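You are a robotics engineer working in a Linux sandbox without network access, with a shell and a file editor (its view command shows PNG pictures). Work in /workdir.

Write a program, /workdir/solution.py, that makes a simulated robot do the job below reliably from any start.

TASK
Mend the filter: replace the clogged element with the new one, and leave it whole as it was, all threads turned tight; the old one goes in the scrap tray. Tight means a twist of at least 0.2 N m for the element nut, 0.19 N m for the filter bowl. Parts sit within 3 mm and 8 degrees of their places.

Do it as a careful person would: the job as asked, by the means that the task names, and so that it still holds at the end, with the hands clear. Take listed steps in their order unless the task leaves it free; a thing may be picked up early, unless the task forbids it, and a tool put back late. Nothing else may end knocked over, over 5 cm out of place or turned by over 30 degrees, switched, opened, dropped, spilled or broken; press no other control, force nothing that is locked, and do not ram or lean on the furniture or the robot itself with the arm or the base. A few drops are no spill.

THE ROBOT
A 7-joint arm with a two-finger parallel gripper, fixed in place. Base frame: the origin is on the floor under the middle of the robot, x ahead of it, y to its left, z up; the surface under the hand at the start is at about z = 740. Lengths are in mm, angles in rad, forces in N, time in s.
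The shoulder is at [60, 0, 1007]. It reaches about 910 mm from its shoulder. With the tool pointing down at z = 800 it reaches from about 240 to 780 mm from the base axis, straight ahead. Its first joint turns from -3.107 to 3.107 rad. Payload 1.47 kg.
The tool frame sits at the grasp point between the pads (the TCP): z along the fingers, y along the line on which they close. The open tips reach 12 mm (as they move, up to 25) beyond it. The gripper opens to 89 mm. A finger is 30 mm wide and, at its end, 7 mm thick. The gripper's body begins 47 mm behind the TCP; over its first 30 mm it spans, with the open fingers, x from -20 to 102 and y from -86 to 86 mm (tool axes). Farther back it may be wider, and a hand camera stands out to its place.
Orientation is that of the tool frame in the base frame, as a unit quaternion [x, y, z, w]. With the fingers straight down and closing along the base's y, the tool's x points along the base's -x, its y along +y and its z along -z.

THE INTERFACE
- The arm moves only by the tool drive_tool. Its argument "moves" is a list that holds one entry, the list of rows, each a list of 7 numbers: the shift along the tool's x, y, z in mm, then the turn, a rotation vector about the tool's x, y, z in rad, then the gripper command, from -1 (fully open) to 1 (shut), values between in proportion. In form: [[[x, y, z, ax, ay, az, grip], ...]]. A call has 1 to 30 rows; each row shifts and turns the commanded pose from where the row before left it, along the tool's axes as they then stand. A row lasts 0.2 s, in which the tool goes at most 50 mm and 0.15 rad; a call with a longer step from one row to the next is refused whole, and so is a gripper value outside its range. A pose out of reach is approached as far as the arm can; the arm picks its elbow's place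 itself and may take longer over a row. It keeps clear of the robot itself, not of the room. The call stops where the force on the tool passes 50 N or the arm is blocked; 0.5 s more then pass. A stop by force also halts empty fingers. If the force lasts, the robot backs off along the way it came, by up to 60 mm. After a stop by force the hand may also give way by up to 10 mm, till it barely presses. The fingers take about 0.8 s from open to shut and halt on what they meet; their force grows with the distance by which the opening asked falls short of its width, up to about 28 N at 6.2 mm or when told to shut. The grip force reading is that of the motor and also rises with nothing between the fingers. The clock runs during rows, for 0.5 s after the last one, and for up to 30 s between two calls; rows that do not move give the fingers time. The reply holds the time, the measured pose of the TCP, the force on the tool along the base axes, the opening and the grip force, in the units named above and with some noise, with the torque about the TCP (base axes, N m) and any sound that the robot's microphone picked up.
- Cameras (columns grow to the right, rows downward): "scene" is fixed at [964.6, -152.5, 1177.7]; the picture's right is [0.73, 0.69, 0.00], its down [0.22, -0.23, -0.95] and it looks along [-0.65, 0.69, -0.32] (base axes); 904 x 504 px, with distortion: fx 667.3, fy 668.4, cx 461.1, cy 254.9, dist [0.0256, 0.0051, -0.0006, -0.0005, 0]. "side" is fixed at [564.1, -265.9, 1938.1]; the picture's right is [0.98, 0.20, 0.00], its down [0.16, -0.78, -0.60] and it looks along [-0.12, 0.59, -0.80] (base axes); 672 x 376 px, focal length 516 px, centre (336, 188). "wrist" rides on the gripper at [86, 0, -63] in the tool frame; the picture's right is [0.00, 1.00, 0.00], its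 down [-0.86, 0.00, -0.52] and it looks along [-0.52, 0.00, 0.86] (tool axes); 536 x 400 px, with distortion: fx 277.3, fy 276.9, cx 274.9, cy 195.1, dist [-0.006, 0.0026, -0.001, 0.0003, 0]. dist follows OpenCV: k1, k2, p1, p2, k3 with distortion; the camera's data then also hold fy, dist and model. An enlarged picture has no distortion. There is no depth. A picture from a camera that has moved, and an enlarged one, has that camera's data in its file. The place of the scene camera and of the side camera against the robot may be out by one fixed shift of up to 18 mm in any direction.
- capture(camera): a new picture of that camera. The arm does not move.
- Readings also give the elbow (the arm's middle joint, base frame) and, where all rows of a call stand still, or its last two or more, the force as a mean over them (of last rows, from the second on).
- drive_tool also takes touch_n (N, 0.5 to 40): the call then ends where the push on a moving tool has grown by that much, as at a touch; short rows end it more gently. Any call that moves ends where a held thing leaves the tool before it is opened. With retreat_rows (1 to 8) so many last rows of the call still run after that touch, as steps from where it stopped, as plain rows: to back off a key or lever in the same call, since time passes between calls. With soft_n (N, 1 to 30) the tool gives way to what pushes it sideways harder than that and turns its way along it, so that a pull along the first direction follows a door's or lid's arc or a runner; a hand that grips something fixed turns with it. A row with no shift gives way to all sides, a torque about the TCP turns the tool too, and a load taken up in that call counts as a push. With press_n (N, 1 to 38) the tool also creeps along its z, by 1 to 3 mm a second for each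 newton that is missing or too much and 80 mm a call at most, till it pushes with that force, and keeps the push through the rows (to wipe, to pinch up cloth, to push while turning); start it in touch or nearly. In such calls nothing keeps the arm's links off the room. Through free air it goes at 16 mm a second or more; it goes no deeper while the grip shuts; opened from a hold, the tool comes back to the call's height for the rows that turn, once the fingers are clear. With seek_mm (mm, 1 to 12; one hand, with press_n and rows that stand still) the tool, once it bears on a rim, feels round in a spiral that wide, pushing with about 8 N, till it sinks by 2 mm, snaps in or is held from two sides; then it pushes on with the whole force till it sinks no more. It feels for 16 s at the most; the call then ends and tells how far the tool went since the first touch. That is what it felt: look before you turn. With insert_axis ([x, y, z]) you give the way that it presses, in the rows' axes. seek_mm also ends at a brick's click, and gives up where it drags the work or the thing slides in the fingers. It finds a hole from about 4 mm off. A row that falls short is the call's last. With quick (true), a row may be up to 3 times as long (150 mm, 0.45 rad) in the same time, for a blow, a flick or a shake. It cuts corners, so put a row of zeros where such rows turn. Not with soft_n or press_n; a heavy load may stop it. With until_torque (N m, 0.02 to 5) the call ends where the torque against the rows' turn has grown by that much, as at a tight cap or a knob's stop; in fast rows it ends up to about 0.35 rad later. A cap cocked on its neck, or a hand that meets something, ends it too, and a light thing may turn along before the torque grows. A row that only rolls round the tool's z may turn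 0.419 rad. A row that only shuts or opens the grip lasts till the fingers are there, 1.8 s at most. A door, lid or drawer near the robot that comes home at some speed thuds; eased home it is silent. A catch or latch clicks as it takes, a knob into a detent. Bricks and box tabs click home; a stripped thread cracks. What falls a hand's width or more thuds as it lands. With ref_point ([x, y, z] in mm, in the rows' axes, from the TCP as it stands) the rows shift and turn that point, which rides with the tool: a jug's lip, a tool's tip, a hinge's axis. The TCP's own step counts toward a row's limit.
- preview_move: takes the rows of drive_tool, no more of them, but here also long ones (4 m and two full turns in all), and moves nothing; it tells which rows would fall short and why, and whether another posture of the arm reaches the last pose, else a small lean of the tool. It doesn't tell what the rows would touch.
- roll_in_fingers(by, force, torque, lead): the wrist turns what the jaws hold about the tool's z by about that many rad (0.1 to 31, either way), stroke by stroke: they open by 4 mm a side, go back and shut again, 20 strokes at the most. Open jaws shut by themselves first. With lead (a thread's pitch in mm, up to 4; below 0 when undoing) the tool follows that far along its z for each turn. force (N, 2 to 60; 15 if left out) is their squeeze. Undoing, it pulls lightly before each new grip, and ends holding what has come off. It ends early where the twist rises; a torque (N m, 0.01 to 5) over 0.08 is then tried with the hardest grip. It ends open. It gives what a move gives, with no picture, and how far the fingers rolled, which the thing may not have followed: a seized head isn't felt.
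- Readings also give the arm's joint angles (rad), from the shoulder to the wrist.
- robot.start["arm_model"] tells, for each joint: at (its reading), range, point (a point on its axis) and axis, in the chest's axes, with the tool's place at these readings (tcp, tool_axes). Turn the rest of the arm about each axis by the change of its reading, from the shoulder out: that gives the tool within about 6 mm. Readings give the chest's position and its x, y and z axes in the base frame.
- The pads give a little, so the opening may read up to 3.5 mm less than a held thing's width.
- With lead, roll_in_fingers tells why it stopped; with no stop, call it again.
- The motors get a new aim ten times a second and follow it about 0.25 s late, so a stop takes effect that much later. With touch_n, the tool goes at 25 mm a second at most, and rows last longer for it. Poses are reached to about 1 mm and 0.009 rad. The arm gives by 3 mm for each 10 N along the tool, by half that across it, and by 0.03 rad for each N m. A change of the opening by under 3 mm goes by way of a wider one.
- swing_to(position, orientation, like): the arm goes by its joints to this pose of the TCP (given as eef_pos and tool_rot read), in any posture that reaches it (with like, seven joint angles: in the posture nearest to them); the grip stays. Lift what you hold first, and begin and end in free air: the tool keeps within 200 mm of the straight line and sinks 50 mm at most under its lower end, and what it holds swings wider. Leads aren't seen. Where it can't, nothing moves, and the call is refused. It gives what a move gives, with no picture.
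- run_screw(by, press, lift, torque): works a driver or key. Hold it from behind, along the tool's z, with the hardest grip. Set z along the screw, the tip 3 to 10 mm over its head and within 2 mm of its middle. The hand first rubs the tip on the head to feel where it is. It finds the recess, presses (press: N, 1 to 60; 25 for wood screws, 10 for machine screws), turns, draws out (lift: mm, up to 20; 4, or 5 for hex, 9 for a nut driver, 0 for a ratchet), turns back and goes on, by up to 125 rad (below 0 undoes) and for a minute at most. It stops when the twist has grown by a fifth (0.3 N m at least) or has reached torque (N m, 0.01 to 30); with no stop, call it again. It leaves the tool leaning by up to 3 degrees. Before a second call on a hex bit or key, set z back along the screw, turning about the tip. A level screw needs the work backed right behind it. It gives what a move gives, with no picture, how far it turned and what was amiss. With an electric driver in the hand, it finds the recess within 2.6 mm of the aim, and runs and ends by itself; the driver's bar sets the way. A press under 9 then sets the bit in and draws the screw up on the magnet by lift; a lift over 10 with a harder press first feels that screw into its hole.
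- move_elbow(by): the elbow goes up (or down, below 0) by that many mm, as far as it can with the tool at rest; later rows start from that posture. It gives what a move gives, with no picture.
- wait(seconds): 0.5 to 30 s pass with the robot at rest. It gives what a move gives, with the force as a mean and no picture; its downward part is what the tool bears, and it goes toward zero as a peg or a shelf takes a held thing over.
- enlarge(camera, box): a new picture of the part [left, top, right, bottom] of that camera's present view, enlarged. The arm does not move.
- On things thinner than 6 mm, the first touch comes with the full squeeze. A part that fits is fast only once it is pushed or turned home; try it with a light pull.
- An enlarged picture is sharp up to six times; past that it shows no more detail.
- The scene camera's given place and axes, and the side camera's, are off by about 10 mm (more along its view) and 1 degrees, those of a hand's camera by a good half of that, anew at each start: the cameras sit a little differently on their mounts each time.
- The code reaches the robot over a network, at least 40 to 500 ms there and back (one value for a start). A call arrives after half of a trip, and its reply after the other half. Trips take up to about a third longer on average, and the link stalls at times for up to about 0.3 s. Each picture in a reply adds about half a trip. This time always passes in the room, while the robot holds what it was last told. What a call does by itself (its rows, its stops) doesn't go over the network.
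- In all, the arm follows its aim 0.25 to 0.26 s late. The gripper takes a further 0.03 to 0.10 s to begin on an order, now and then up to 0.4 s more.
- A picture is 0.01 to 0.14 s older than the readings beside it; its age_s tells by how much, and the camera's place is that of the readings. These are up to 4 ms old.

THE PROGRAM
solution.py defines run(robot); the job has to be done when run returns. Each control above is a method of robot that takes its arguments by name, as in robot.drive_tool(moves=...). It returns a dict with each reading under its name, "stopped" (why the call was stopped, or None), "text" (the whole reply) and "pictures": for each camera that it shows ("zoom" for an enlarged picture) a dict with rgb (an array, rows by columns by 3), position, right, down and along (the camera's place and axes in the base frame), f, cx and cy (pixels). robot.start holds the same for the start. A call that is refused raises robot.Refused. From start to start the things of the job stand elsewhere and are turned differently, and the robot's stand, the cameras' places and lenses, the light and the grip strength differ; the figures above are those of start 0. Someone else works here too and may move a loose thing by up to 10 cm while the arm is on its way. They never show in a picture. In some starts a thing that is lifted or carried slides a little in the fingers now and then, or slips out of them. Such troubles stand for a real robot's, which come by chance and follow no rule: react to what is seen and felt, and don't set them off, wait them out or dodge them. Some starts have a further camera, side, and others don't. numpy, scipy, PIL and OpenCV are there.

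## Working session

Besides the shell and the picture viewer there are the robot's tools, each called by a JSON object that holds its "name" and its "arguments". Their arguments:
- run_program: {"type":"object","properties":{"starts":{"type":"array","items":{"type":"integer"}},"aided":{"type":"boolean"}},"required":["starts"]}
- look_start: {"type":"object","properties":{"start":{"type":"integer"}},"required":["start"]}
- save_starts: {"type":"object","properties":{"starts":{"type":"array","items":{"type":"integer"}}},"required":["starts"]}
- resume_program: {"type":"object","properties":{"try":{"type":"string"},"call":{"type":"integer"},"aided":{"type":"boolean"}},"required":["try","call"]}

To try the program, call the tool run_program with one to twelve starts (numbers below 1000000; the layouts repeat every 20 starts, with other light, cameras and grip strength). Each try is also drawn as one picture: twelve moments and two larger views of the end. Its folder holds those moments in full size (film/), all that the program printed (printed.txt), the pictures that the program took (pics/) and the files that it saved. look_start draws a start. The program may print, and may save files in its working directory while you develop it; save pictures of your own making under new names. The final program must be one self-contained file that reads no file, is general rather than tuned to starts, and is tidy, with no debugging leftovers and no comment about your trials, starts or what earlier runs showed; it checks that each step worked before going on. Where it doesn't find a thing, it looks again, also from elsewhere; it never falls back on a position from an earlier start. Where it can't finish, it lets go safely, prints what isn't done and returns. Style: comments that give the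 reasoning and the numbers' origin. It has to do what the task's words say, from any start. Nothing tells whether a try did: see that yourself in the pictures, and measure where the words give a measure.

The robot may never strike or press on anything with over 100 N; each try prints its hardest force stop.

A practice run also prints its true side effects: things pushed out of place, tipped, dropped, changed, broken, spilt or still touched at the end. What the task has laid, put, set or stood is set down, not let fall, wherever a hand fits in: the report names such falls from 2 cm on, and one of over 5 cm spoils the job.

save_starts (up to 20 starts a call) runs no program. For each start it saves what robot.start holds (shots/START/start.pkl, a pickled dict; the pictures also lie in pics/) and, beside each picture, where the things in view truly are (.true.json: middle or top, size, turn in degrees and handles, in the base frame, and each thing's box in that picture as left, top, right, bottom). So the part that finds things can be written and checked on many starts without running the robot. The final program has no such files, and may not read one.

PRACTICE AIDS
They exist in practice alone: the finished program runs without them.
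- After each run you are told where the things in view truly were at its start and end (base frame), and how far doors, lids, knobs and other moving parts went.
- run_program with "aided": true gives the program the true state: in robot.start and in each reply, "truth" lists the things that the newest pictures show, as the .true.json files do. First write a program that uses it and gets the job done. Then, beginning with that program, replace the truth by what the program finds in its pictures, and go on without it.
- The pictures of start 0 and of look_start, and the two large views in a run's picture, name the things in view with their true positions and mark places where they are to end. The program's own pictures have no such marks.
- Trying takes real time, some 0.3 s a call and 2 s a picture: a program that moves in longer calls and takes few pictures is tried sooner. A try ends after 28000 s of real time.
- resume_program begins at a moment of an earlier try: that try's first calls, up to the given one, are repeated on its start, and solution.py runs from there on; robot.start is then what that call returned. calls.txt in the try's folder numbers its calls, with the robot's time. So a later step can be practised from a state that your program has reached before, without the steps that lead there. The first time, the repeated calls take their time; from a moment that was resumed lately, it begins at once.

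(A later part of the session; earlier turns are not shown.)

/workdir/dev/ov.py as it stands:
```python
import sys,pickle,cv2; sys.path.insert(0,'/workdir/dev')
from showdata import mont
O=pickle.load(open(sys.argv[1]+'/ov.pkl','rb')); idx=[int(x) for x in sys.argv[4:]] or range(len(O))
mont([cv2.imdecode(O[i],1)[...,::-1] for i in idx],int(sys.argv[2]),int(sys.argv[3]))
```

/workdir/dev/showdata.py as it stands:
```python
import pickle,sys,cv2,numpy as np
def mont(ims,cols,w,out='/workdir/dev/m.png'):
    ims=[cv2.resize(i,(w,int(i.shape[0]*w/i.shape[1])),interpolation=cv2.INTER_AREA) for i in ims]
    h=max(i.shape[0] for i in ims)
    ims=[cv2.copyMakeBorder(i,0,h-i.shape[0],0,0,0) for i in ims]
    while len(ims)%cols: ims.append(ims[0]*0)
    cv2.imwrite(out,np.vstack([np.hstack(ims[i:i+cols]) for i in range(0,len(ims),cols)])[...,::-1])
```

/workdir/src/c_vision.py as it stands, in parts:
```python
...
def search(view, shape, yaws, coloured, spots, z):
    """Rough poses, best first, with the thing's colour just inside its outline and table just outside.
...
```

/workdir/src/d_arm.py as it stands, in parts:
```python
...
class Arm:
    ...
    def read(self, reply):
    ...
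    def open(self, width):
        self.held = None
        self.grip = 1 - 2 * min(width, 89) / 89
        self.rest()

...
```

```bash
cd /workdir; grep -n "DROPPED" runs/019_start34/log.txt runs/019_start39/log.txt | cut -c1-300; awk '/DROPPED/{f=1} f' runs/019_start34/log.txt | cut -c1-200 | head -40; echo; awk '/DROPPED/{f=1} f' runs/019_start39/log.txt | cut -c1-200 | head -90
```

```text
runs/019_start34/log.txt:150: 435.6  DROPPED {'name': 'clogged element', 'centre': [289.0, 393.0, 759.0], 'size': [30.0, 30.0, 38.0], 'yaw': 103.0, 'tilt': 0, 'foot_top_z': [740.0, 778.0]}
runs/019_start39/log.txt:164: 495.5  DROPPED {'name': 'clogged element', 'centre': [694.0, -54.0, 755.0], 'size': [30.0, 30.0, 38.0], 'yaw': 126.0, 'tilt': 90, 'foot_top_z': [735.0, 775.0]}
 435.6  DROPPED {'name': 'clogged element', 'centre': [289.0, 393.0, 759.0], 'size': [30.0, 30.0, 38.0], 'yaw': 103.0, 'tilt': 0, 'foot_top_z': [740.0, 778.0]}
 435.6    find(scrap tray)
 441.7      matches(view, scrap tray) -> [[scrap tray,[277.   685.   739.7    2.36]]] 
 441.7    find -> scrap tray pose [277.   685.   739.7    2.36] err [2. 1.] true z 755.0 tilt 0
 445.2  tray_is_filled() -> False 
 445.2  attempt(get, clogged element)
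 445.2    take_off(clogged element)
 445.2      find(filter)
 450.3        agreement 0.83 #21
 450.3      find -> filter pose [412.56 399.71 739.7    0.94] err [-1.44 -0.29] true z 787.0 tilt 0
 456.3        settle([412.56 399.71 863.7 ], 2.40) -> True p [412.6 399.6 863.7] aimz 863.7 M 0.01 turn 2.40 tilt [-2.   -0.11] op 14.5 F [0.1, 0.5, -0.1]
 460.1        slide(842.90) -> False p [412.5 399.9 842.8] aimz 842.9 M -0.04 turn 2.40 tilt [-2.   -0.11] op 14.5 F [-0.8, 0.8, -0.4]
 461.9        slide(863.70) -> False p [412.7 399.1 863.7] aimz 863.7 M -0.02 turn 2.40 tilt [0. 0.] op 14.5 F [-0.2, 0.0, -0.3]
 461.9    take_off -> False 
 461.9    pick_up(clogged element)
 461.9      find(clogged element)
 464.7        agreement 0.05 #22
 465.9        matches(view, clogged element) -> [[clogged element,[288.75 392.25 739.7    0.  ]],[clogged element/L,[286.25 394.75 739.7    2.36]],[clogged element/L,[467.75 594.25 739.7    2.36]],[cl
 471.2        matches(view, clogged element) -> [[clogged element,[288.75 392.25 739.7    0.  ]],[clogged element/L,[291.25 394.75 739.7    0.  ]],[clogged element/L,[465.25 591.75 739.7    2.36]],[cl
 471.2        agreement 0.67 #23
 471.2        stands_out(view, clogged element, clogged element/L, [286.78 393.03 739.7    0.18]) -> True 
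 480.0        matches(view, clogged element) -> [[clogged element/L,[470.25 604.25 739.7    0.79]]] 
 480.0        stands_out(view, clogged element, clogged element/L, [468.91 604.9  739.7    0.82]) -> False 
 480.0        matches(view, clogged element) -> [[clogged element,[283.75 382.25 739.7    0.  ]],[clogged element/L,[281.25 384.75 739.7    2.09]],[clogged element/L,[298.75 457.75 739.7    0.79]],[cl
 495.4        matches(view, clogged element) -> [[clogged element,[288.75 392.25 739.7    0.  ]],[clogged element/L,[288.75 394.75 739.7    0.26]],[clogged element/L,[465.25 594.25 739.7    2.36]],[cl
 495.4        agreement 0.64 #24
 495.4        stands_out(view, clogged element, clogged element/L, [286.84 392.91 739.7    0.28]) -> True 
 502.8        matches(view, clogged element) -> [[clogged element/L,[470.25 604.25 739.7    0.79]]] 
 502.8        stands_out(view, clogged element, clogged element/L, [468.86 605.15 739.7    0.82]) -> False 
 502.8        matches(view, clogged element) -> [[clogged element,[298.75 382.25 739.7    0.  ]],[clogged element/L,[298.75 387.25 739.7    1.83]],[clogged element,[359.25 654.75 739.7    0.  ]],[clog
 518.3        matches(view, clogged element) -> [[clogged element,[288.75 392.25 739.7    0.  ]],[clogged element/L,[288.75 394.75 739.7    0.  ]],[clogged element/L,[465.25 591.75 739.7    2.36]],[cl
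 518.3        agreement 0.67 #25
 518.3        stands_out(view, clogged element, clogged element/L, [286.38 392.71 739.7    0.26]) -> True 
 525.0        matches(view, clogged element) -> [[clogged element/L,[470.25 604.25 739.7    0.79]]] 
 525.0        stands_out(view, clogged element, clogged element/L, [468.6  605.22 739.7    0.81]) -> False 
 533.6        matches(view, clogged element) -> [[clogged element,[288.75 392.25 739.7    0.  ]],[clogged element/L,[286.25 394.75 739.7    0.  ]],[clogged element/L,[207.75 399.75 739.7    2.88]],[cl
 543.2        matches(view, clogged element) -> [[clogged element,[288.75 392.25 739.7    0.  ]],[clogged element/L,[288.75 392.25 739.7    2.88]],[clogged element,[144.75 377.25 739.7    0.  ]],[clog
 543.2        agreement 0.65 #26
 543.2        stands_out(view, clogged element, clogged element/L, [290.08 393.62 739.7    3.04]) -> True 
 552.4        matches(view, clogged element) -> [[clogged element,[286.25 392.25 739.7    0.  ]],[clogged element/L,[281.25 389.75 739.7    0.26]]] 

 495.5  DROPPED {'name': 'clogged element', 'centre': [694.0, -54.0, 755.0], 'size': [30.0, 30.0, 38.0], 'yaw': 126.0, 'tilt': 90, 'foot_top_z': [735.0, 775.0]}
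 495.5    find(scrap tray)
 502.1      matches(view, scrap tray) -> [[scrap tray,[577.   235.   739.7    1.57]]] 
 502.1    find -> scrap tray pose [577.   235.   739.7    1.57] err [-1. -4.] true z 755.0 tilt 0
 506.7  tray_is_filled() -> False 
 506.7  attempt(get, clogged element)
 506.7    take_off(clogged element)
 506.7      find(filter)
 512.3        agreement 0.48 #27
 512.3      find -> filter pose [602.65 -73.43 739.7    2.2 ] err [ 0.65 -1.43] true z 787.0 tilt 0
 518.5        settle([602.65 -73.43 863.7 ], 2.40) -> True p [602.7 -73.5 863.7] aimz 863.7 M 0.02 turn 2.40 tilt [3.5  2.78] op 14.0 F [-0.1, -0.1, 0.0]
 522.3        slide(842.90) -> False p [603.8 -73.4 842.6] aimz 842.9 M 0.01 turn 2.40 tilt [3.5  2.78] op 14.0 F [-0.4, 1.0, -0.9]
 524.2        slide(863.70) -> False p [602.4 -73.6 863.5] aimz 863.7 M 0.03 turn 2.40 tilt [3.5  2.78] op 14.0 F [-0.7, 0.9, 0.0]
 524.2    take_off -> False 
 524.2    pick_up(clogged element)
 524.2      find(clogged element)
 527.3        agreement 0.00 #28
 528.6        matches(view, clogged element) -> [[clogged element/L,[695.25 -54.75 739.7    0.52]],[clogged element,[687.75 -57.75 739.7    0.  ]]] 
 528.6        agreement 0.19 #29
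 528.6        stands_out(view, clogged element, clogged element/L, [694.58 -55.17 739.7    0.62]) -> True 
 528.6      find -> clogged element/L pose [694.58 -55.17 739.7    0.62] err [ 0.58 -1.17] true z 755.0 tilt 90
 528.6      lay_out(clogged element, clogged element/L, 0)
 528.6        roomiest([[[694.58 -55.17 739.7 ],0.71,30.00],[[700.75 -50.74 739.7 ],0.71,30.00],[[688.4  -59.61 739.7 ],0.71,30.00],[[694.58 -55.17 739.7 ],-2.43,30.00]], clogged element, 0) -> [[700.
 544.4        settle([700.75 -50.74 804.7 ], 0.71) -> True p [700.6 -50.8 804.9] aimz 804.7 M 0.02 turn 0.71 tilt [-3.8  -1.24] op 52.0 F [-0.2, -0.3, -0.9]
 546.2        slide(780.70) -> False p [701.1 -51.3 779.6] aimz 780.7 M 0.02 turn 0.71 tilt [-3.8  -1.24] op 52.0 F [0.3, 0.5, -0.1]
 548.0        shut(30.00) -> True p [701.3 -51.  780.1] aimz 780.7 M -0.01 turn 0.71 tilt [-2.52  1.28] op 28.8 F [-0.12, 0.18, 0.5]
 548.0        free_spot(clogged element, [400,490], [-100,0,60]) -> [ 430.  -315.   739.7] 
 548.0        set_down([ 430.  -315.   739.7], 0.00)
 558.5          slide(790.70) -> False p [ 430.3 -316.   789.2] aimz 790.7 M 0.0 turn 0.00 tilt [-1.88  0.69] op 28.8 F [-0.9, 0.6, 0.0]
 561.8          slide(772.70) -> True p [ 430.4 -315.2  780. ] aimz 780.0 M -0.01 turn 0.00 tilt [-1.88  0.69] op 28.8 F [-0.32, -0.18, 0.25]
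 565.1          slide(809.70) -> False p [ 429.5 -315.9  811.6] aimz 809.7 M 0.01 turn 0.00 tilt [-1.88  0.69] op 45.5 F [-1.2, 0.8, -0.9]
 565.1        set_down -> True 
 565.1      lay_out -> True 
 565.1      find(clogged element)
 571.8        agreement 0.28 #30
 573.3        matches(view, clogged element) -> [[clogged element/L,[ 425.25 -310.25  739.7     2.36]],[clogged element,[ 538.75 -449.25  739.7     0.  ]],[clogged element/L,[ 541.25 -451.75  739.7   
 573.3        agreement 0.27 #31
 573.3        stands_out(view, clogged element, clogged element/L, [ 425.81 -309.53  739.7     2.42]) -> True 
 573.3      find -> clogged element/L pose [ 425.81 -309.53  739.7     2.42] err [ 0.81 -0.53] true z 755.0 tilt 90
 573.3      tip_up(clogged element, clogged element/L)
 590.4        settle([ 434.97 -317.28  849.7 ], 0, -0.55) -> True p [ 434.4 -317.6  849.6] aimz 849.7 M 0.01 turn 0.00 tilt [-396.26  339.05] op 51.7 F [0.5, 0.2, 0.4]
 594.4        slide(771.20) -> False p [ 435.3 -317.8  770.5] aimz 771.2 M 0.03 turn 0.00 tilt [-396.26  339.05] op 51.7 F [0.4, 0.4, -0.1]
 595.8        shut(30.00) -> True p [ 435.3 -317.7  770.5] aimz 771.2 M 0.03 turn 0.00 tilt [-396.26  339.05] op 30.0 F [-0.1, -0.17, -0.13]
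 599.9        slide(849.70) -> False p [ 434.9 -316.4  849.9] aimz 849.7 M 0.04 turn 0.00 tilt [-396.26  339.05] op 30.0 F [0.8, -0.3, -0.6]
 606.8        slide(780.70) -> False p [ 434.7 -317.7  779.8] aimz 780.7 M -0.01 turn 0.00 tilt [ 605.44 -516.05] op 30.0 F [0.4, 0.1, -0.1]
 609.7        slide(762.70) -> True p [ 434.8 -317.3  775.1] aimz 775.1 M 0.0 turn 0.00 tilt [ 606.12 -515.54] op 30.0 F [-0.02, -0.07, 0.32]
 616.8        slide(899.70) -> False p [ 436.1 -318.1  900.3] aimz 899.7 M -0.03 turn 0.00 tilt [ 606.92 -512.23] op 46.0 F [0.3, -0.1, 0.3]
 619.8      find(clogged element)
 625.5        agreement 0.67 #32
 626.8        matches(view, clogged element) -> [[clogged element,[ 445.25 -325.25  739.7     0.  ]],[clogged element/L,[ 445.25 -325.25  739.7     1.57]],[clogged element,[ 553.75 -459.25  739.7     
 626.8        agreement 0.67 #33
 626.8        stands_out(view, clogged element, clogged element/L, [ 444.61 -324.41  739.7     1.68]) -> True 
 634.1        matches(view, clogged element) -> [[clogged element,[ 490.75 -608.25  739.7     0.  ]],[clogged element/L,[ 488.25 -613.25  739.7     1.57]]] 
 634.1        matches(view, clogged element) -> [[clogged element,[465.25 -77.75 739.7    0.  ]],[clogged element/L,[467.75 -70.25 739.7    1.57]],[clogged element/L,[639.75 200.25 739.7    1.31]],[cl
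 654.9        matches(view, clogged element) -> [[clogged element/L,[ 445.25 -332.75  739.7     1.57]],[clogged element,[ 442.75 -325.25  739.7     0.  ]],[clogged element/L,[ 513.25 -456.75  739.7   
 663.5        matches(view, clogged element) -> [[clogged element,[ 445.25 -325.25  739.7     0.  ]],[clogged element/L,[ 445.25 -325.25  739.7     1.57]],[clogged element,[ 548.75 -464.25  739.7     
 663.5        agreement 0.67 #34
 663.5        stands_out(view, clogged element, clogged element/L, [ 444.8  -324.45  739.7     1.72]) -> True 
 670.8        matches(view, clogged element) -> [[clogged element,[ 611.75 -598.25  739.7     0.  ]],[clogged element,[ 450.25 -603.25  739.7     0.  ]],[clogged element/L,[ 614.25 -603.25  739.7     
 676.1        matches(view, clogged element) -> [[clogged element,[ 445.25 -325.25  739.7     0.  ]],[clogged element/L,[ 442.75 -327.75  739.7     1.05]],[clogged element,[ 687.75 -365.75  739.7     
 676.1        matches(view, clogged element) -> [[clogged element,[480.75 -85.25 739.7    0.  ]],[clogged element,[ 467.75 -312.75  739.7     0.  ]],[clogged element/L,[ 470.25 -317.75  739.7     2.09
 689.6        matches(view, clogged element) -> [[clogged element,[ 445.25 -325.25  739.7     0.  ]],[clogged element/L,[ 445.25 -332.75  739.7     1.57]],[clogged element/L,[ 551.25 -259.75  739.7   
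 695.9        matches(view, clogged element) -> [[clogged element,[ 445.25 -325.25  739.7     0.  ]],[clogged element/L,[ 445.25 -325.25  739.7     1.57]],[clogged element,[ 553.75 -454.25  739.7     
 695.9        agreement 0.66 #35
 695.9        stands_out(view, clogged element, clogged element/L, [ 444.8  -324.65  739.7     1.69]) -> True 
 702.3        matches(view, clogged element) -> [[clogged element,[ 445.25 -325.25  739.7     0.  ]],[clogged element/L,[ 442.75 -330.25  739.7     1.05]],[clogged element,[ 682.75 -368.25  739.7     
 707.0        matches(view, clogged element) -> [[clogged element/L,[ 460.25 -618.25  739.7     1.31]],[clogged element,[ 460.25 -615.75  739.7     0.  ]]] 
 715.4        matches(view, clogged element) -> [[clogged element,[ 445.25 -325.25  739.7     0.  ]],[clogged element/L,[ 445.25 -325.25  739.7     1.31]],[clogged element,[ 563.75 -219.25  739.7     
 715.4        agreement 0.65 #36
 715.4        stands_out(view, clogged element, clogged element/L, [ 444.42 -327.64  739.7     1.32]) -> False 
 723.2        matches(view, clogged element) -> [[clogged element,[483.25 -72.75 739.7    0.  ]],[clogged element/L,[483.25 -70.25 739.7    1.57]]] 
 730.9        matches(view, clogged element) -> [[clogged element,[339.25 -14.75 739.7    0.  ]],[clogged element/L,[339.25  -9.75 739.7    1.57]],[clogged element/L,[500.75 -22.25 739.7    1.57]],[cl
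 742.8        matches(view, clogged element) -> [[clogged element,[ 445.25 -325.25  739.7     0.  ]],[clogged element/L,[ 442.75 -332.75  739.7     1.31]],[clogged element,[ 574.25 -221.75  739.7     
 749.8        matches(view, clogged element) -> [[clogged element,[ 445.25 -325.25  739.7     0.  ]],[clogged element/L,[ 445.25 -325.25  739.7     1.57]],[clogged element,[ 553.75 -461.75  739.7     
 749.8        agreement 0.67 #37
 749.8        stands_out(view, clogged element, clogged element/L, [ 444.78 -324.22  739.7     1.71]) -> True 
 757.2        matches(view, clogged element) -> [[clogged element,[ 445.25 -325.25  739.7     0.  ]],[clogged element/L,[ 442.75 -330.25  739.7     1.05]],[clogged element,[ 713.25 -320.25  739.7     
 764.2        matches(view, clogged element) -> [[clogged element,[617.25  48.75 739.7    0.  ]],[clogged element/L,[617.25  46.25 739.7    2.62]],[clogged element/L,[753.25 124.25 739.7    0.26]]] 
 770.3        matches(view, clogged element) -> [[clogged element,[750.75 119.25 739.7    0.  ]],[clogged element/L,[753.25 119.25 739.7    0.26]],[clogged element/L,[ 763.75 -294.75  739.7     1.83]]
 776.5        matches(view, clogged element) -> [[clogged element/L,[750.75 111.75 739.7    1.83]],[clogged element/L,[882.25 154.75 739.7    0.26]]] 
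 776.5        stands_out(view, clogged element, clogged element/L, [750.58 114.97 739.7    1.84]) -> False 
 783.5        matches(view, clogged element) -> [[clogged element,[508.25 467.75 739.7    0.  ]],[clogged element/L,[510.75 470.25 739.7    0.52]]] 
 790.1        !! drive_tool None ['out of reach, approached as far as the arm can: row 4 (row 4: joint 1 at its end (1 is at the shoulder); short by 29.0 mm and 0.0 rad)']
 790.1        matches(view, clogged element) -> [[clogged element/L,[617.25 369.25 739.7    2.88]],[clogged element,[611.75 371.75 739.7    0.  ]],[clogged element/L,[862.25 157.25 739.7    0.26]],[cl
 799.8        matches(view, clogged element) -> [[clogged element,[ 445.25 -325.25  739.7     0.  ]],[clogged element/L,[ 445.25 -325.25  739.7     2.09]],[clogged element,[ 526.25 -441.75  739.7     
 799.8        agreement 0.67 #38
 799.8        stands_out(view, clogged element, clogged element/L, [ 444.48 -325.08  739.7     2.05]) -> True 
 806.9        matches(view, clogged element) -> [[clogged element,[ 596.75 -613.25  739.7     0.  ]],[clogged element/L,[ 599.25 -618.25  739.7     2.09]]] 
 811.9        matches(view, clogged element) -> [] 
 824.4        matches(view, clogged element) -> [[clogged element,[ 445.25 -325.25  739.7     0.  ]],[clogged element/L,[ 442.75 -330.25  739.7     1.05]],[clogged element,[369.25 -14.75 739.7    0.  
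```

```bash
cd /workdir; awk '/DROPPED/{f=1} f' runs/019_start35/log.txt | cut -c1-230 | grep -v "matches\|agreement" | head -220
```

```text
 560.9  DROPPED {'name': 'element nut', 'centre': [538.0, -127.0, 753.0], 'size': [27.0, 26.0, 15.0], 'yaw': 148.0, 'tilt': 90, 'foot_top_z': [735.0, 771.0]}
 560.9  attempt(get, element nut)
 560.9    take_off(element nut)
 560.9      find(filter)
 571.8      find -> filter pose [435.92  40.82 739.9    1.5 ] err [-0.08  0.82] true z 787.0 tilt 0
 578.2        settle([435.92  40.82 882.1 ], 2.40) -> True p [435.4  40.7 882. ] aimz 882.1 M 0.01 turn 2.40 tilt [-1.24 -3.8 ] op 13.5 F [0.7, 0.0, 0.2]
 582.8        slide(858.10) -> False p [435.9  40.  857.8] aimz 858.1 M 0.03 turn 2.40 tilt [-1.24 -3.8 ] op 13.5 F [0.6, 0.5, 0.5]
 584.9        slide(882.10) -> False p [435.4  40.5 881.6] aimz 882.1 M -0.01 turn 2.40 tilt [-1.24 -3.8 ] op 13.5 F [0.2, -0.4, 0.5]
 584.9    take_off -> False 
 584.9    pick_up(element nut)
 584.9      find(element nut)
 590.3        stands_out(view, element nut, element nut/L, [ 537.51 -125.76  739.9     1.01]) -> True 
 590.3      find -> element nut/L pose [ 537.51 -125.76  739.9     1.01] err [-0.49  1.24] true z 753.0 tilt 90
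 590.3      lay_out(element nut, element nut/L, 0)
 590.3        roomiest([[[ 537.51 -125.76  739.9 ],1.26,26.60],[[ 539.12 -123.23  739.9 ],1.26,26.60],[[ 535.91 -128.3   739.9 ],1.26,26.60],[[ 537.51 -125.76  739.9 ],-1.88,26.60]], element nut, 0) -> [[ 539.12 -123.23  739.9 ],1
 610.6        settle([ 539.12 -123.23  801.5 ], 1.26) -> True p [ 539.6 -123.1  801.4] aimz 801.5 M 0.02 turn 1.26 tilt [0.78 2.72] op 48.7 F [0.2, -0.1, 0.2]
 613.1        slide(780.90) -> True p [ 538.4 -123.7  801. ] aimz 801.0 M 0.03 turn 1.26 tilt [2.54 3.69] op 48.7 F [0.15, 0.02, 0.59]
 613.1      lay_out -> False 
 613.1      find(element nut)
 620.3        stands_out(view, element nut, element nut/L, [ 538.05 -126.99  739.9     0.44]) -> True 
 620.3      find -> element nut/L pose [ 538.05 -126.99  739.9     0.44] err [0.05 0.01] true z 753.0 tilt 90
 620.3      lay_out(element nut, element nut/L, 1)
 620.3        roomiest([[[ 538.05 -126.99  739.9 ],0.70,26.60],[[ 540.77 -125.72  739.9 ],0.70,26.60],[[ 535.33 -128.26  739.9 ],0.70,26.60],[[ 538.05 -126.99  739.9 ],-2.44,26.60]], element nut, 1) -> [[ 540.77 -125.72  739.9 ],0
 639.3        settle([ 540.77 -125.72  801.5 ], 0.70) -> True p [ 540.9 -125.4  801.1] aimz 801.5 M 0.04 turn 0.70 tilt [3.9  0.88] op 48.7 F [-0.1, 0.1, -0.1]
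 641.4        slide(780.90) -> False p [ 541.2 -125.8  780.8] aimz 780.9 M -0.01 turn 0.70 tilt [3.9  0.87] op 48.7 F [0.2, -0.2, -0.6]
 643.0        shut(26.60) -> True p [ 541.2 -125.8  780.9] aimz 780.9 M -0.01 turn 0.70 tilt [3.9  0.87] op 25.8 F [-0.16, -0.11, 0.08]
 643.0        free_spot(element nut, [400,490], [-100,0,60]) -> [ 480.  -250.   739.9] 
 643.0        set_down([ 480.  -250.   739.9], 0.00)
 645.3          SLIP at [539.8, -125.4, 894.9]
 645.3          !! drive_tool stopped in row 7: the held thing left the tool; the commanded pose is now the measured one []
 646.6          SLIPPED [ 539.8 -125.5  894.9]
 646.6          AFTER SLIP {'filter head': ([436.0, 40.0, 787.0], 0), 'new element': ([505.0, -136.0, 759.0], 0), 'element nut': ([514.0, -193.0, 747.0], 0), 'filter bowl': ([585.0, 40.0, 785.0], 0), 'clogged element': ([436.0, 40
 646.6        set_down raised Slipped()
 646.6      lay_out raised Slipped()
 646.6    pick_up raised Slipped()
 646.6    take_off(element nut)
 646.6      find(filter)
 652.7      find -> filter pose [435.76  40.83 739.9    1.5 ] err [-0.24  0.83] true z 787.0 tilt 0
 659.2        settle([435.76  40.83 882.1 ], 2.40) -> True p [435.5  41.2 881.7] aimz 882.1 M -0.01 turn 2.40 tilt [-1.28  2.52] op 14.1 F [0.5, 0.3, -0.1]
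 663.8        slide(858.10) -> False p [436.   41.  858.6] aimz 858.1 M 0.0 turn 2.40 tilt [3.15 3.18] op 14.1 F [-0.2, -0.7, 0.5]
 665.9        slide(882.10) -> False p [435.3  40.2 881.8] aimz 882.1 M -0.05 turn 2.40 tilt [-1.28  2.52] op 14.1 F [0.0, 0.3, 0.4]
 665.9    take_off -> False 
 665.9    pick_up(element nut)
 665.9      find(element nut)
 677.6      find -> element nut pose [ 513.52 -192.25  739.9    -0.03] err [-0.48  0.75] true z 747.0 tilt 0
 677.6      lay_out(element nut, element nut, 0)
 677.6        roomiest([[[ 513.52 -192.25  739.9 ],0.37,26],[[ 518.84 -192.39  739.9 ],0.37,26],[[ 508.2  -192.11  739.9 ],0.37,26],[[ 513.52 -192.25  739.9 ],-2.77,26]], element nut, 0) -> [[ 513.52 -192.25  739.9 ],-0.80,26] 
 697.8        settle([ 513.52 -192.25  789.9 ], -0.80) -> True p [ 513.4 -192.6  790. ] aimz 789.9 M 0.01 turn -0.80 tilt [ 0. -0.] op 48.1 F [0.9, -0.5, -0.6]
 699.9        slide(766.90) -> False p [ 513.5 -191.5  766.8] aimz 766.9 M 0.03 turn -0.80 tilt [ 0. -0.] op 48.1 F [0.0, -0.7, -0.2]
 701.5        shut(26) -> True p [ 513.4 -191.5  766.8] aimz 766.9 M -0.01 turn -0.80 tilt [-1.65  1.13] op 26.7 F [-0.11, -0.05, 0.05]
 701.5        free_spot(element nut, [400,490], [-100,0,60]) -> [ 480.  -250.   739.9] 
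 701.5        set_down([ 480.  -250.   739.9], -1.18)
 704.2          SLIP at [512.2, -192.0, 901.6]
 704.2          !! drive_tool stopped in row 8: the held thing left the tool; the commanded pose is now the measured one []
 705.4          SLIPPED [ 512.2 -192.   901.5]
 705.4          AFTER SLIP {'filter head': ([436.0, 40.0, 787.0], 0), 'new element': ([505.0, -136.0, 759.0], 0), 'element nut': ([552.0, -169.0, 747.0], 180), 'filter bowl': ([585.0, 40.0, 785.0], 0), 'clogged element': ([436.0, 
 705.4        set_down raised Slipped()
 705.4      lay_out raised Slipped()
 705.4    pick_up raised Slipped()
 705.4    take_off(element nut)
 705.4      find(filter)
 713.9      find -> filter pose [435.88  40.93 739.9    1.5 ] err [-0.12  0.93] true z 787.0 tilt 0
 720.1        settle([435.88  40.93 882.1 ], 2.40) -> True p [436.3  41.1 881.9] aimz 882.1 M 0.01 turn 2.40 tilt [-0.62 -1.9 ] op 14.0 F [-0.4, -0.2, -0.5]
 724.8        slide(858.10) -> False p [435.9  42.  858.2] aimz 858.1 M 0.02 turn 2.40 tilt [-0.62 -1.9 ] op 14.0 F [-0.1, -0.3, -0.6]
 726.8        slide(882.10) -> False p [435.8  41.7 882.1] aimz 882.1 M 0.03 turn 2.40 tilt [-0.62 -1.9 ] op 14.0 F [0.5, 0.2, -1.2]
 726.8    take_off -> False 
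 726.8    pick_up(element nut)
 726.8      find(element nut)
 732.9      find -> element nut pose [ 550.03 -167.54  739.9    -0.17] err [-1.97  1.46] true z 747.0 tilt 180
 732.9      lay_out(element nut, element nut, 0)
 732.9        roomiest([[[ 550.03 -167.54  739.9 ],0.16,26],[[ 555.27 -168.45  739.9 ],0.16,26],[[ 544.78 -166.63  739.9 ],0.16,26],[[ 550.03 -167.54  739.9 ],0.55,26]], element nut, 0) -> [[ 555.27 -168.45  739.9 ],0.16,26] 
 752.7        settle([ 555.27 -168.45  789.9 ], 0.16) -> True p [ 555.1 -168.3  790. ] aimz 789.9 M -0.01 turn 0.16 tilt [-1.65  4.16] op 48.2 F [0.4, -0.7, 0.5]
 754.7        slide(766.90) -> False p [ 555.7 -168.3  766.4] aimz 766.9 M 0.01 turn 0.16 tilt [-1.65  4.16] op 48.2 F [-0.8, 0.1, -0.7]
 756.4        shut(26) -> True p [ 555.6 -168.4  766.6] aimz 766.9 M 0.01 turn 0.16 tilt [0.34 3.99] op 26.4 F [0.14, -0.1, 0.14]
 756.4        free_spot(element nut, [400,490], [-100,0,60]) -> [ 480.  -250.   739.9] 
 756.4        set_down([ 480.  -250.   739.9], 0.00)
 766.6          slide(776.90) -> False p [ 479.6 -250.5  778.4] aimz 776.9 M -0.01 turn 0.00 tilt [2.99 3.32] op 26.4 F [0.3, -0.2, 0.9]
 770.6          slide(758.90) -> True p [ 479.9 -249.6  766.5] aimz 766.5 M -0.02 turn 0.00 tilt [2.99 3.32] op 26.4 F [0.13, 0.08, 0.18]
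 774.2          slide(794.90) -> False p [ 479.5 -249.4  794.1] aimz 794.9 M 0.0 turn 0.00 tilt [2.99 3.32] op 41.6 F [0.3, 0.1, 0.0]
 774.2        set_down -> True 
 774.2      lay_out -> True 
 774.2      find(element nut)
 781.5      find -> element nut pose [ 475.88 -245.61  739.9     0.17] err [-1.12  2.39] true z 747.0 tilt 180
 791.6        settle([ 475.88 -245.61  789.9 ], 2.40) -> True p [ 476.  -246.   789.9] aimz 789.9 M -0.01 turn 2.40 tilt [0. 0.] op 20.4 F [0.0, -0.1, 0.7]
 796.1        slide(771.90) -> True p [ 475.2 -247.6  776.3] aimz 776.3 M 0.02 turn 2.40 tilt [0. 0.] op 20.4 F [0.04, 0.04, 0.19]
 796.1      nut_as_it_rests() -> element nut/L 
 796.1      tip_up(element nut, element nut/L)
 810.6        settle([ 482.34 -249.42  849.9 ], 0, -0.55) -> True p [ 482.  -249.4  850.3] aimz 849.9 M -0.01 turn 0.00 tilt [-448.35  265.75] op 47.6 F [0.6, 0.3, 0.0]
 814.8        slide(771.40) -> False p [ 483.8 -249.5  771.9] aimz 771.4 M -0.03 turn 0.00 tilt [-446.72  265.38] op 47.6 F [0.0, 0.6, 0.0]
 816.4        shut(26) -> True p [ 483.7 -249.6  771.2] aimz 771.4 M -0.01 turn 0.00 tilt [-446.35  265.77] op 26.2 F [0.04, -0.04, 0.11]
 820.7        slide(849.90) -> False p [ 482.1 -249.6  849. ] aimz 849.9 M -0.03 turn 0.00 tilt [-446.35  265.77] op 26.2 F [0.8, 0.0, -0.2]
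 828.5        slide(776.90) -> False p [ 481.4 -249.2  777.5] aimz 776.9 M 0.03 turn 0.00 tilt [ 689.6  -402.64] op 26.2 F [-0.3, 0.1, -0.8]
 832.4        slide(758.90) -> True p [ 482.3 -249.2  767.2] aimz 767.2 M -0.03 turn 0.00 tilt [ 689.6  -402.64] op 26.2 F [0.04, -0.16, -0.06]
 840.5        slide(899.90) -> False p [ 479.3 -248.4  900.3] aimz 899.9 M -0.01 turn 0.00 tilt [ 689.6  -402.64] op 42.4 F [-0.4, 0.1, 0.3]
 842.9      find(element nut)
 850.8        stands_out(view, element nut, element nut/L, [ 502.62 -254.95  739.9     2.91]) -> True 
 850.8      find -> element nut/L pose [ 502.62 -254.95  739.9     2.91] err [0.62 1.05] true z 753.0 tilt 90
 850.8      tip_up(element nut, element nut/L)
 867.9        settle([ 513.01 -260.94  849.9 ], 0, -0.55) -> True p [ 513.2 -261.6  849.7] aimz 849.9 M -0.02 turn 0.00 tilt [-452.99  259.77] op 48.2 F [-0.3, 1.4, -0.4]
 872.1        slide(771.40) -> False p [ 513.  -260.5  770.1] aimz 771.4 M -0.02 turn 0.00 tilt [-452.99  259.77] op 48.2 F [0.2, 0.0, 1.3]
 873.7        shut(26.60) -> True p [ 513.1 -260.6  770.4] aimz 771.4 M 0.0 turn 0.00 tilt [-452.99  259.77] op 26.8 F [-0.24, 0.07, 0.3]
 877.4          SLIP at [511.2, -261.1, 835.3]
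 877.4          !! drive_tool stopped in row 15: the held thing left the tool; the commanded pose is now the measured one []
 878.6          SLIPPED [ 511.2 -261.1  835.1]
 878.6          AFTER SLIP {'filter head': ([436.0, 40.0, 787.0], 0), 'new element': ([505.0, -136.0, 759.0], 0), 'element nut': ([460.0, -237.0, 753.0], 90), 'filter bowl': ([585.0, 40.0, 785.0], 0), 'clogged element': ([436.0, 4
 878.6        slide raised Slipped()
 878.6      tip_up raised Slipped()
 878.6    pick_up raised Slipped()
 878.6    take_off(element nut)
 878.6      find(filter)
 886.5      find -> filter pose [435.79  40.84 739.9    1.5 ] err [-0.21  0.84] true z 787.0 tilt 0
 892.6        settle([435.79  40.84 882.1 ], 2.40) -> True p [435.9  40.9 881.6] aimz 882.1 M -0.05 turn 2.40 tilt [2.52 1.28] op 13.8 F [-0.1, 0.3, 1.3]
 897.3        slide(858.10) -> False p [435.8  41.1 858.4] aimz 858.1 M -0.01 turn 2.40 tilt [2.52 1.28] op 13.8 F [0.2, -0.7, -0.8]
 899.3        slide(882.10) -> False p [435.5  41.  882.8] aimz 882.1 M 0.02 turn 2.40 tilt [2.52 1.28] op 13.8 F [-0.3, -0.5, 0.3]
 899.3    take_off -> False 
 899.3    pick_up(element nut)
 899.3      find(element nut)
 922.5        stands_out(view, element nut, element nut/L, [ 458.11 -234.04  739.9     2.66]) -> True 
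 922.5      find -> element nut/L pose [ 458.11 -234.04  739.9     2.66] err [-1.89  2.96] true z 753.0 tilt 90
 922.5      lay_out(element nut, element nut/L, 0)
 922.5        roomiest([[[ 458.11 -234.04  739.9 ],0.05,26.60],[[ 460.76 -235.44  739.9 ],0.05,26.60],[[ 455.46 -232.63  739.9 ],0.05,26.60],[[ 458.11 -234.04  739.9 ],1.62,15.00]], element nut, 0) -> [[ 458.11 -234.04  739.9 ],-1
 944.5        settle([ 458.11 -234.04  801.5 ], -1.53) -> True p [ 458.6 -233.9  801.1] aimz 801.5 M -0.02 turn -1.53 tilt [-1.71 -1.03] op 37.3 F [0.0, -0.1, -0.6]
 946.6        slide(780.90) -> False p [ 458.1 -234.2  782.8] aimz 780.9 M -0.03 turn -1.53 tilt [-1.71 -1.03] op 37.3 F [0.3, -0.6, 0.7]
 948.4        shut(15.00) -> True p [ 458.6 -234.6  784. ] aimz 780.9 M 0.01 turn -1.53 tilt [ 1.03 -1.71] op 14.2 F [0.6, -0.23, 1.62]
 948.4        free_spot(element nut, [400,490], [-100,0,60]) -> [ 450.  -240.   739.9] 
 948.4        set_down([ 450.  -240.   739.9], -1.57)
 954.7            SLIP at [449.9, -240.8, 860.3]
 954.7            !! drive_tool stopped in row 10: the held thing left the tool; the commanded pose is now the measured one ['heard: thud']
 955.9            SLIPPED [ 450.  -240.7  860.3]
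 955.9            AFTER SLIP {'filter head': ([436.0, 40.0, 787.0], 0), 'new element': ([505.0, -136.0, 759.0], 0), 'element nut': ([460.0, -245.0, 747.0], 0), 'filter bowl': ([585.0, 40.0, 785.0], 0), 'clogged element': ([436.0, 
 955.9          slide raised Slipped()
 955.9        set_down raised Slipped()
 955.9      lay_out raised Slipped()
 955.9    pick_up raised Slipped()
 955.9    take_off(element nut)
 955.9      find(filter)
 966.9      find -> filter pose [435.72  40.77 739.9    1.5 ] err [-0.28  0.77] true z 787.0 tilt 0
 973.1        settle([435.72  40.77 882.1 ], 2.40) -> True p [435.1  40.6 882. ] aimz 882.1 M 0.0 turn 2.40 tilt [-0.63 -1.9 ] op 13.8 F [0.7, -0.3, -0.2]
 977.8        slide(858.10) -> False p [436.1  40.6 858.6] aimz 858.1 M 0.01 turn 2.40 tilt [-1.26 -3.8 ] op 13.8 F [0.6, -0.2, -0.8]
 979.8        slide(882.10) -> False p [434.2  41.3 882.2] aimz 882.1 M -0.02 turn 2.40 tilt [-0.63 -1.9 ] op 13.8 F [-0.1, 0.4, 0.2]
 979.8    take_off -> False 
 979.8    pick_up(element nut)
 979.8      find(element nut)
 984.0      find -> element nut pose [ 459.69 -243.96  739.9    -0.46] err [-0.31  1.04] true z 747.0 tilt 0
 984.0      lay_out(element nut, element nut, 0)
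 984.0        roomiest([[[ 459.69 -243.96  739.9 ],0.09,26],[[ 464.45 -246.34  739.9 ],0.09,26],[[ 454.93 -241.59  739.9 ],0.09,26],[[ 459.69 -243.96  739.9 ],0.48,26]], element nut, 0) -> [[ 459.69 -243.96  739.9 ],2.44,26] 
 995.4        settle([ 459.69 -243.96  789.9 ], 2.44) -> True p [ 460.  -244.3  789.9] aimz 789.9 M 0.0 turn 2.44 tilt [0. 0.] op 47.7 F [0.6, -0.6, 0.4]
 997.4        slide(766.90) -> False p [ 459.9 -244.1  767.3] aimz 766.9 M -0.02 turn 2.44 tilt [0. 0.] op 47.7 F [0.1, -0.5, 0.1]
 999.0        shut(26) -> True p [ 459.9 -244.1  767.4] aimz 766.9 M -0.01 turn 2.44 tilt [0. 0.] op 26.8 F [0.14, -0.03, -0.09]
 999.0        free_spot(element nut, [400,490], [-100,0,60]) -> [ 460.  -245.   739.9] 
 999.0        set_down([ 460.  -245.   739.9], 2.36)
1008.8          slide(776.90) -> False p [ 459.6 -245.2  778.8] aimz 776.9 M 0.01 turn 2.36 tilt [0. 0.] op 26.8 F [-0.5, 0.6, -0.9]
1012.7          slide(758.90) -> True p [ 459.7 -245.6  767.1] aimz 767.1 M -0.04 turn 2.36 tilt [0. 0.] op 26.8 F [-0.07, 0.23, -0.16]
1016.4          slide(794.90) -> False p [ 460.4 -245.6  794.7] aimz 794.9 M 0.02 turn 2.36 tilt [0. 0.] op 41.6 F [-0.3, 0.9, 0.9]
1016.4        set_down -> True 
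1016.4      lay_out -> True 
1016.4      find(element nut)
1020.3      find -> element nut pose [ 459.69 -245.14  739.9    -0.  ] err [-0.31  0.86] true z 747.0 tilt 0
1030.5        settle([ 459.69 -245.14  789.9 ], 2.40) -> True p [ 459.4 -244.5  789.6] aimz 789.9 M 0.03 turn 2.40 tilt [0. 0.] op 20.9 F [-0.9, 0.1, 0.3]
1034.3        slide(771.90) -> True p [ 459.7 -245.6  780.1] aimz 780.1 M -0.01 turn 2.40 tilt [0. 0.] op 20.9 F [-0.08, 0.06, 0.0]
1034.3      nut_as_it_rests() -> element nut 
1034.3      roomiest([[[ 459.69 -245.14  739.9    -0.  ],-2.40,26],[[ 459.69 -245.14  739.9    -0.  ],-2.20,26],[[ 459.69 -245.14  739.9    -0.  ],-2.00,26],[[ 459.69 -245.14  739.9    -0.  ],-1.80,26]], element nut, 0) -> [[ 459.
1034.3      grasp(element nut, 1.00)
1048.7        settle([ 459.69 -245.14  789.9 ], 1.00) -> True p [ 459.9 -245.1  789.5] aimz 789.9 M 0.02 turn 1.00 tilt [-0.45  1.95] op 47.6 F [0.2, 0.2, 0.8]
1048.7        still_there(element nut) -> True 
1051.4        slide(766.90) -> False p [ 459.3 -245.3  767.1] aimz 766.9 M 0.03 turn 1.00 tilt [-0.45  1.95] op 47.6 F [0.4, 0.4, 0.5]
1053.1        shut(26) -> True p [ 459.3 -245.3  767.2] aimz 766.9 M -0.01 turn 1.00 tilt [-0.45  1.95] op 25.5 F [0.0, 0.14, -0.01]
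1053.1      grasp -> True 
1061.9  !! drive_tool None ['heard: thud']
1064.7  DROPPED {'name': 'element nut', 'centre': [268.0, -433.0, 7.0], 'size': [27.0, 26.0, 15.0], 'yaw': -106.0, 'tilt': 0, 'foot_top_z': [0.0, 15.0]}
1064.7  attempt(get, element nut)
1064.7    take_off(element nut)
1064.7      find(filter)
1070.4      find -> filter pose [435.65  40.79 739.9    1.5 ] err [-0.35  0.79] true z 787.0 tilt 0
1076.7        settle([435.65  40.79 882.1 ], 2.40) -> True p [436.1  40.6 881.7] aimz 882.1 M 0.01 turn 2.40 tilt [1.26 3.8 ] op 13.4 F [-0.2, -0.5, -0.4]
1081.4        slide(858.10) -> False p [434.7  40.5 859.1] aimz 858.1 M 0.0 turn 2.40 tilt [1.26 3.8 ] op 13.4 F [0.4, 0.2, 1.3]
1083.4        slide(882.10) -> False p [435.4  40.3 883.3] aimz 882.1 M -0.02 turn 2.40 tilt [1.26 3.8 ] op 13.4 F [0.2, -0.5, -0.2]
1083.4    take_off -> False 
1083.4    pick_up(element nut)
1083.4      find(element nut)
1438.4      find raised Failed('the element nut was not found')
1438.4    pick_up raised Failed('the element nut was not found')
1438.4  attempt raised Failed('the element nut was not found')
1438.4  withdraw()
```

```bash
cd /workdir; python dev/ov.py runs/019_start34 3 400 23 24 25 && cp dev/m.png dev/m1.png; python dev/ov.py runs/019_start39 4 400 29 30 32 34
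```

```text
(no output)
```

View /workdir/dev/m1.png

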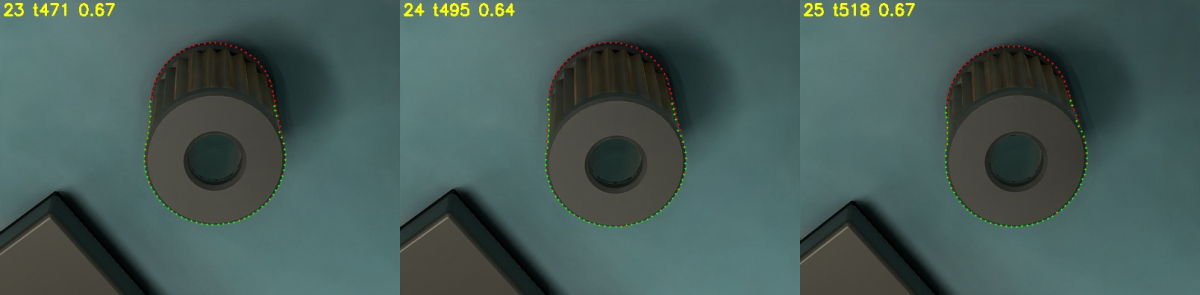

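View /workdir/dev/m.png

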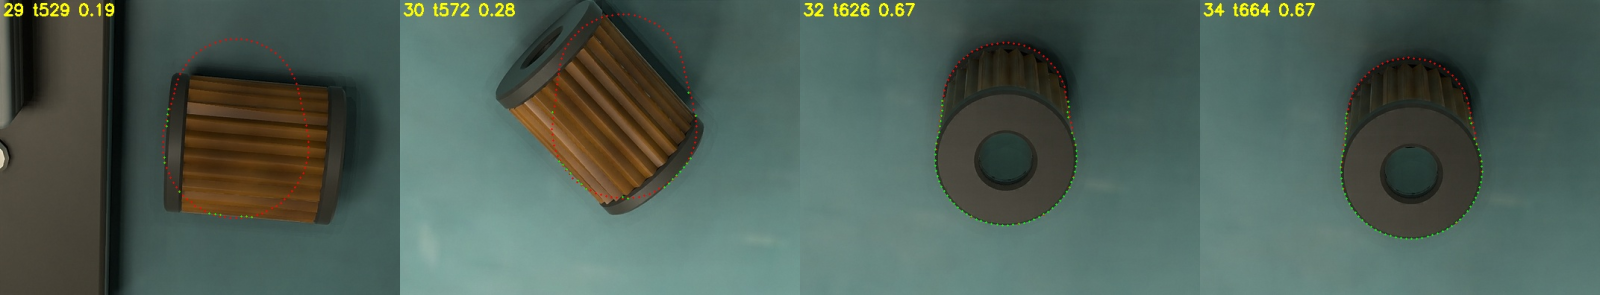

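```bash
cd /workdir; for s in 31 34 36 39 35; do grep -B2 "find -> new element pose" runs/019_start$s/log.txt | grep agreement | head -2; done; cat > dev/t6.py <<'E'
import sys,pickle,cv2,re,glob,numpy as np
sys.path.insert(0,'dev')
from showdata import mont
ims=[]
for d in sorted(glob.glob('runs/019_*'))+sorted(glob.glob('runs/018_*')):
    L=open(d+'/log.txt').read().split('\n'); O=pickle.load(open(d+'/ov.pkl','rb')); last=None
    for l in L:
        m=re.search(r'agreement .* #(\d+)',l)
        if m: last=int(m.group(1))
        if 'find -> new element pose' in l: ims.append(cv2.imdecode(O[last],1)[...,::-1]); break
mont(ims,6,280)
E
python dev/t6.py
```

```text
  80.4      agreement 0.64 #24
 589.5        agreement 0.65 #31
  55.2      agreement 0.64 #16
  52.3      agreement 0.67 #16
 607.8        agreement 0.66 #23
  58.5      agreement 0.66 #16
  72.9      agreement 0.66 #16
```

View /workdir/dev/m.png

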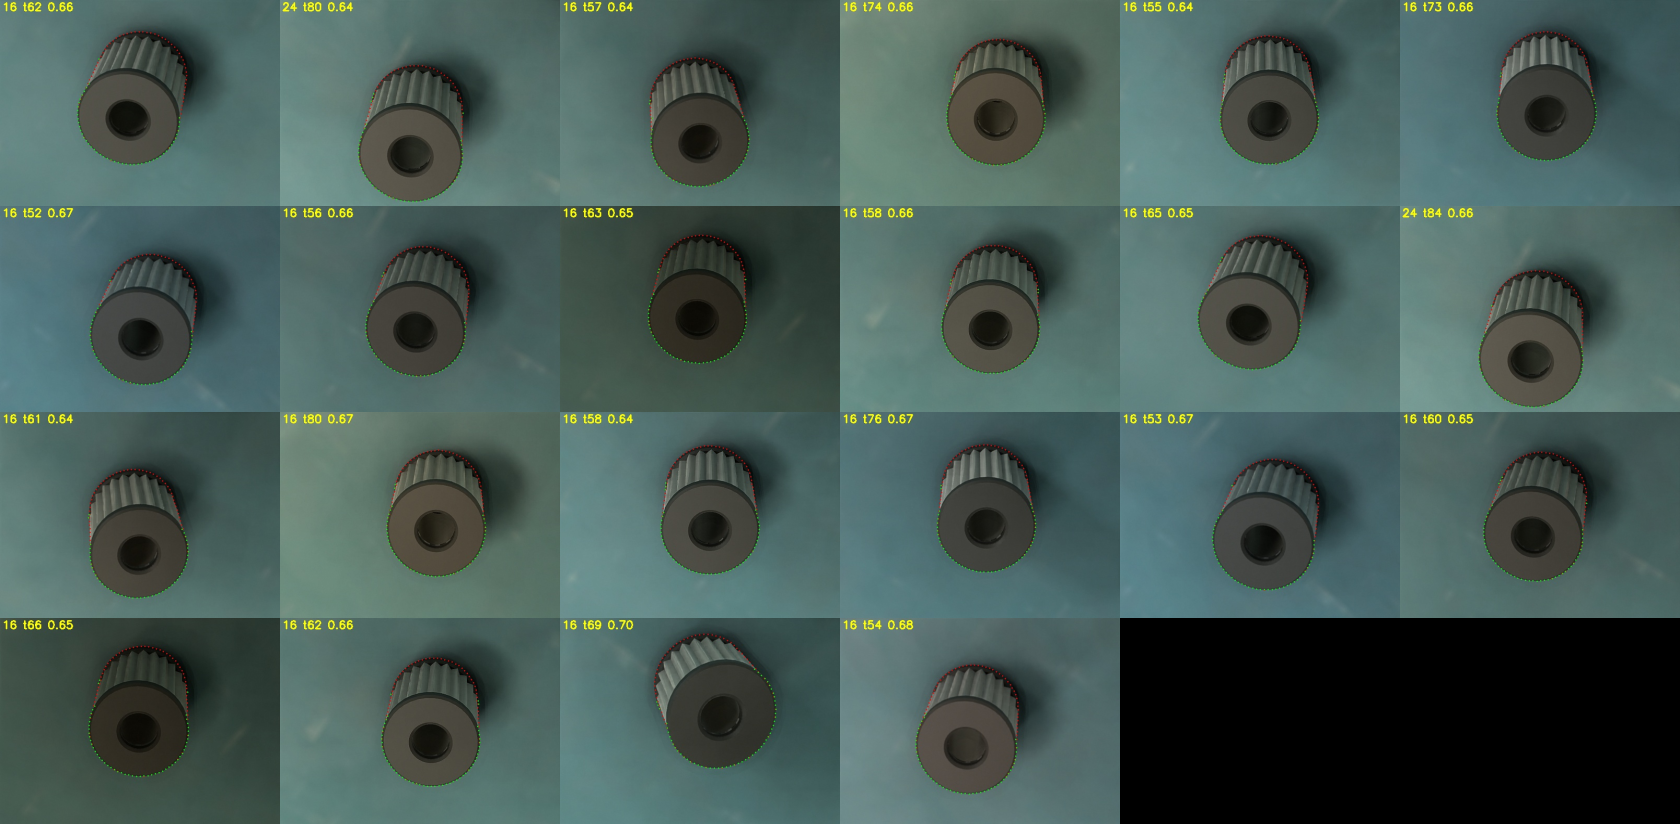

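```bash
cd /workdir; cat > dev/t6.py <<'E'
import sys,pickle,cv2,re,glob,numpy as np
def meas(im):
    im=im.astype(float); r,g,b=im[...,0],im[...,1],im[...,2]
    red=(r>150)&(g<70)&(b<70); grn=(g>170)&(r<90)&(b<90); red[:30,:250]=0; grn[:30,:250]=0
    pts=np.argwhere(red|grn)[:,::-1].astype(np.int32)
    m=np.zeros(r.shape,np.uint8); cv2.fillConvexPoly(m,cv2.convexHull(pts),1)
    gp=np.argwhere(grn)[:,::-1].astype(float)
    from scipy.optimize import least_squares
    c=least_squares(lambda v:np.hypot(*(gp-v[:2]).T)-v[2],[*gp.mean(0),80],loss='cauchy').x
    cap=np.zeros(r.shape,np.uint8); cv2.circle(cap,(int(c[0]),int(c[1])),int(c[2]),1,-1)
    fl=(m>0)&(cap==0)&~red&~grn; tb=cv2.dilate(m,np.ones((41,41)))==0
    con=2.5*g-1.5*r
    return np.round([np.median(b[fl])/np.median(b[tb]),np.percentile(b[fl],80)/np.median(b[tb]),np.median(con[fl])/np.median(con[tb]),np.percentile(con[fl],80)/np.median(con[tb])],2)
for d in sorted(glob.glob('runs/019_*'))+sorted(glob.glob('runs/018_*')):
    L=open(d+'/log.txt').read().split('\n'); O=pickle.load(open(d+'/ov.pkl','rb')); last=None
    for l in L:
        m=re.search(r'agreement .* #(\d+)',l)
        if m: last=int(m.group(1))
        if 'find -> new element pose' in l: print(d,meas(cv2.imdecode(O[last],1)[...,::-1])); break
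for d,ii in (('runs/019_start34',(23,24,25,26)),('runs/019_start39',(32,33,34,35))):
    O=pickle.load(open(d+'/ov.pkl','rb'))
    for i in ii: print('old',d,meas(cv2.imdecode(O[i],1)[...,::-1]))
E
python dev/t6.py
```

```text
runs/019_start30 [0.52 0.68 0.49 0.6 ]
runs/019_start31 [0.57 0.73 0.54 0.66]
runs/019_start32 [0.68 0.89 0.6  0.75]
runs/019_start33 [0.6  0.72 0.55 0.64]
runs/019_start34 [0.59 0.77 0.54 0.67]
runs/019_start35 [0.7  0.99 0.64 0.86]
runs/019_start36 [0.61 0.73 0.58 0.68]
runs/019_start37 [0.6  0.71 0.56 0.65]
runs/019_start38 [0.64 0.74 0.59 0.7 ]
runs/019_start39 [0.6  0.7  0.56 0.65]
runs/018_start30 [0.52 0.69 0.49 0.6 ]
runs/018_start31 [0.57 0.74 0.54 0.66]
runs/018_start32 [0.68 0.89 0.6  0.75]
runs/018_start33 [0.6  0.73 0.54 0.64]
runs/018_start34 [0.58 0.75 0.54 0.66]
runs/018_start35 [0.69 0.99 0.63 0.85]
runs/018_start36 [0.59 0.72 0.56 0.67]
runs/018_start37 [0.59 0.71 0.57 0.66]
runs/018_start38 [0.64 0.74 0.59 0.7 ]
runs/018_start39 [0.59 0.7  0.56 0.65]
runs/018_start40 [0.75 0.94 0.68 0.81]
runs/018_start41 [0.63 0.77 0.56 0.66]
old runs/019_start34 [0.28 0.36 0.26 0.33]
old runs/019_start34 [0.26 0.33 0.23 0.3 ]
old runs/019_start34 [0.31 0.37 0.28 0.35]
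old runs/019_start34 [0.34 0.42 0.27 0.34]
old runs/019_start39 [0.22 0.3  0.21 0.28]
old runs/019_start39 [0.21 0.3  0.2  0.28]
old runs/019_start39 [0.22 0.32 0.21 0.3 ]
old runs/019_start39 [0.2  0.28 0.18 0.27]
```

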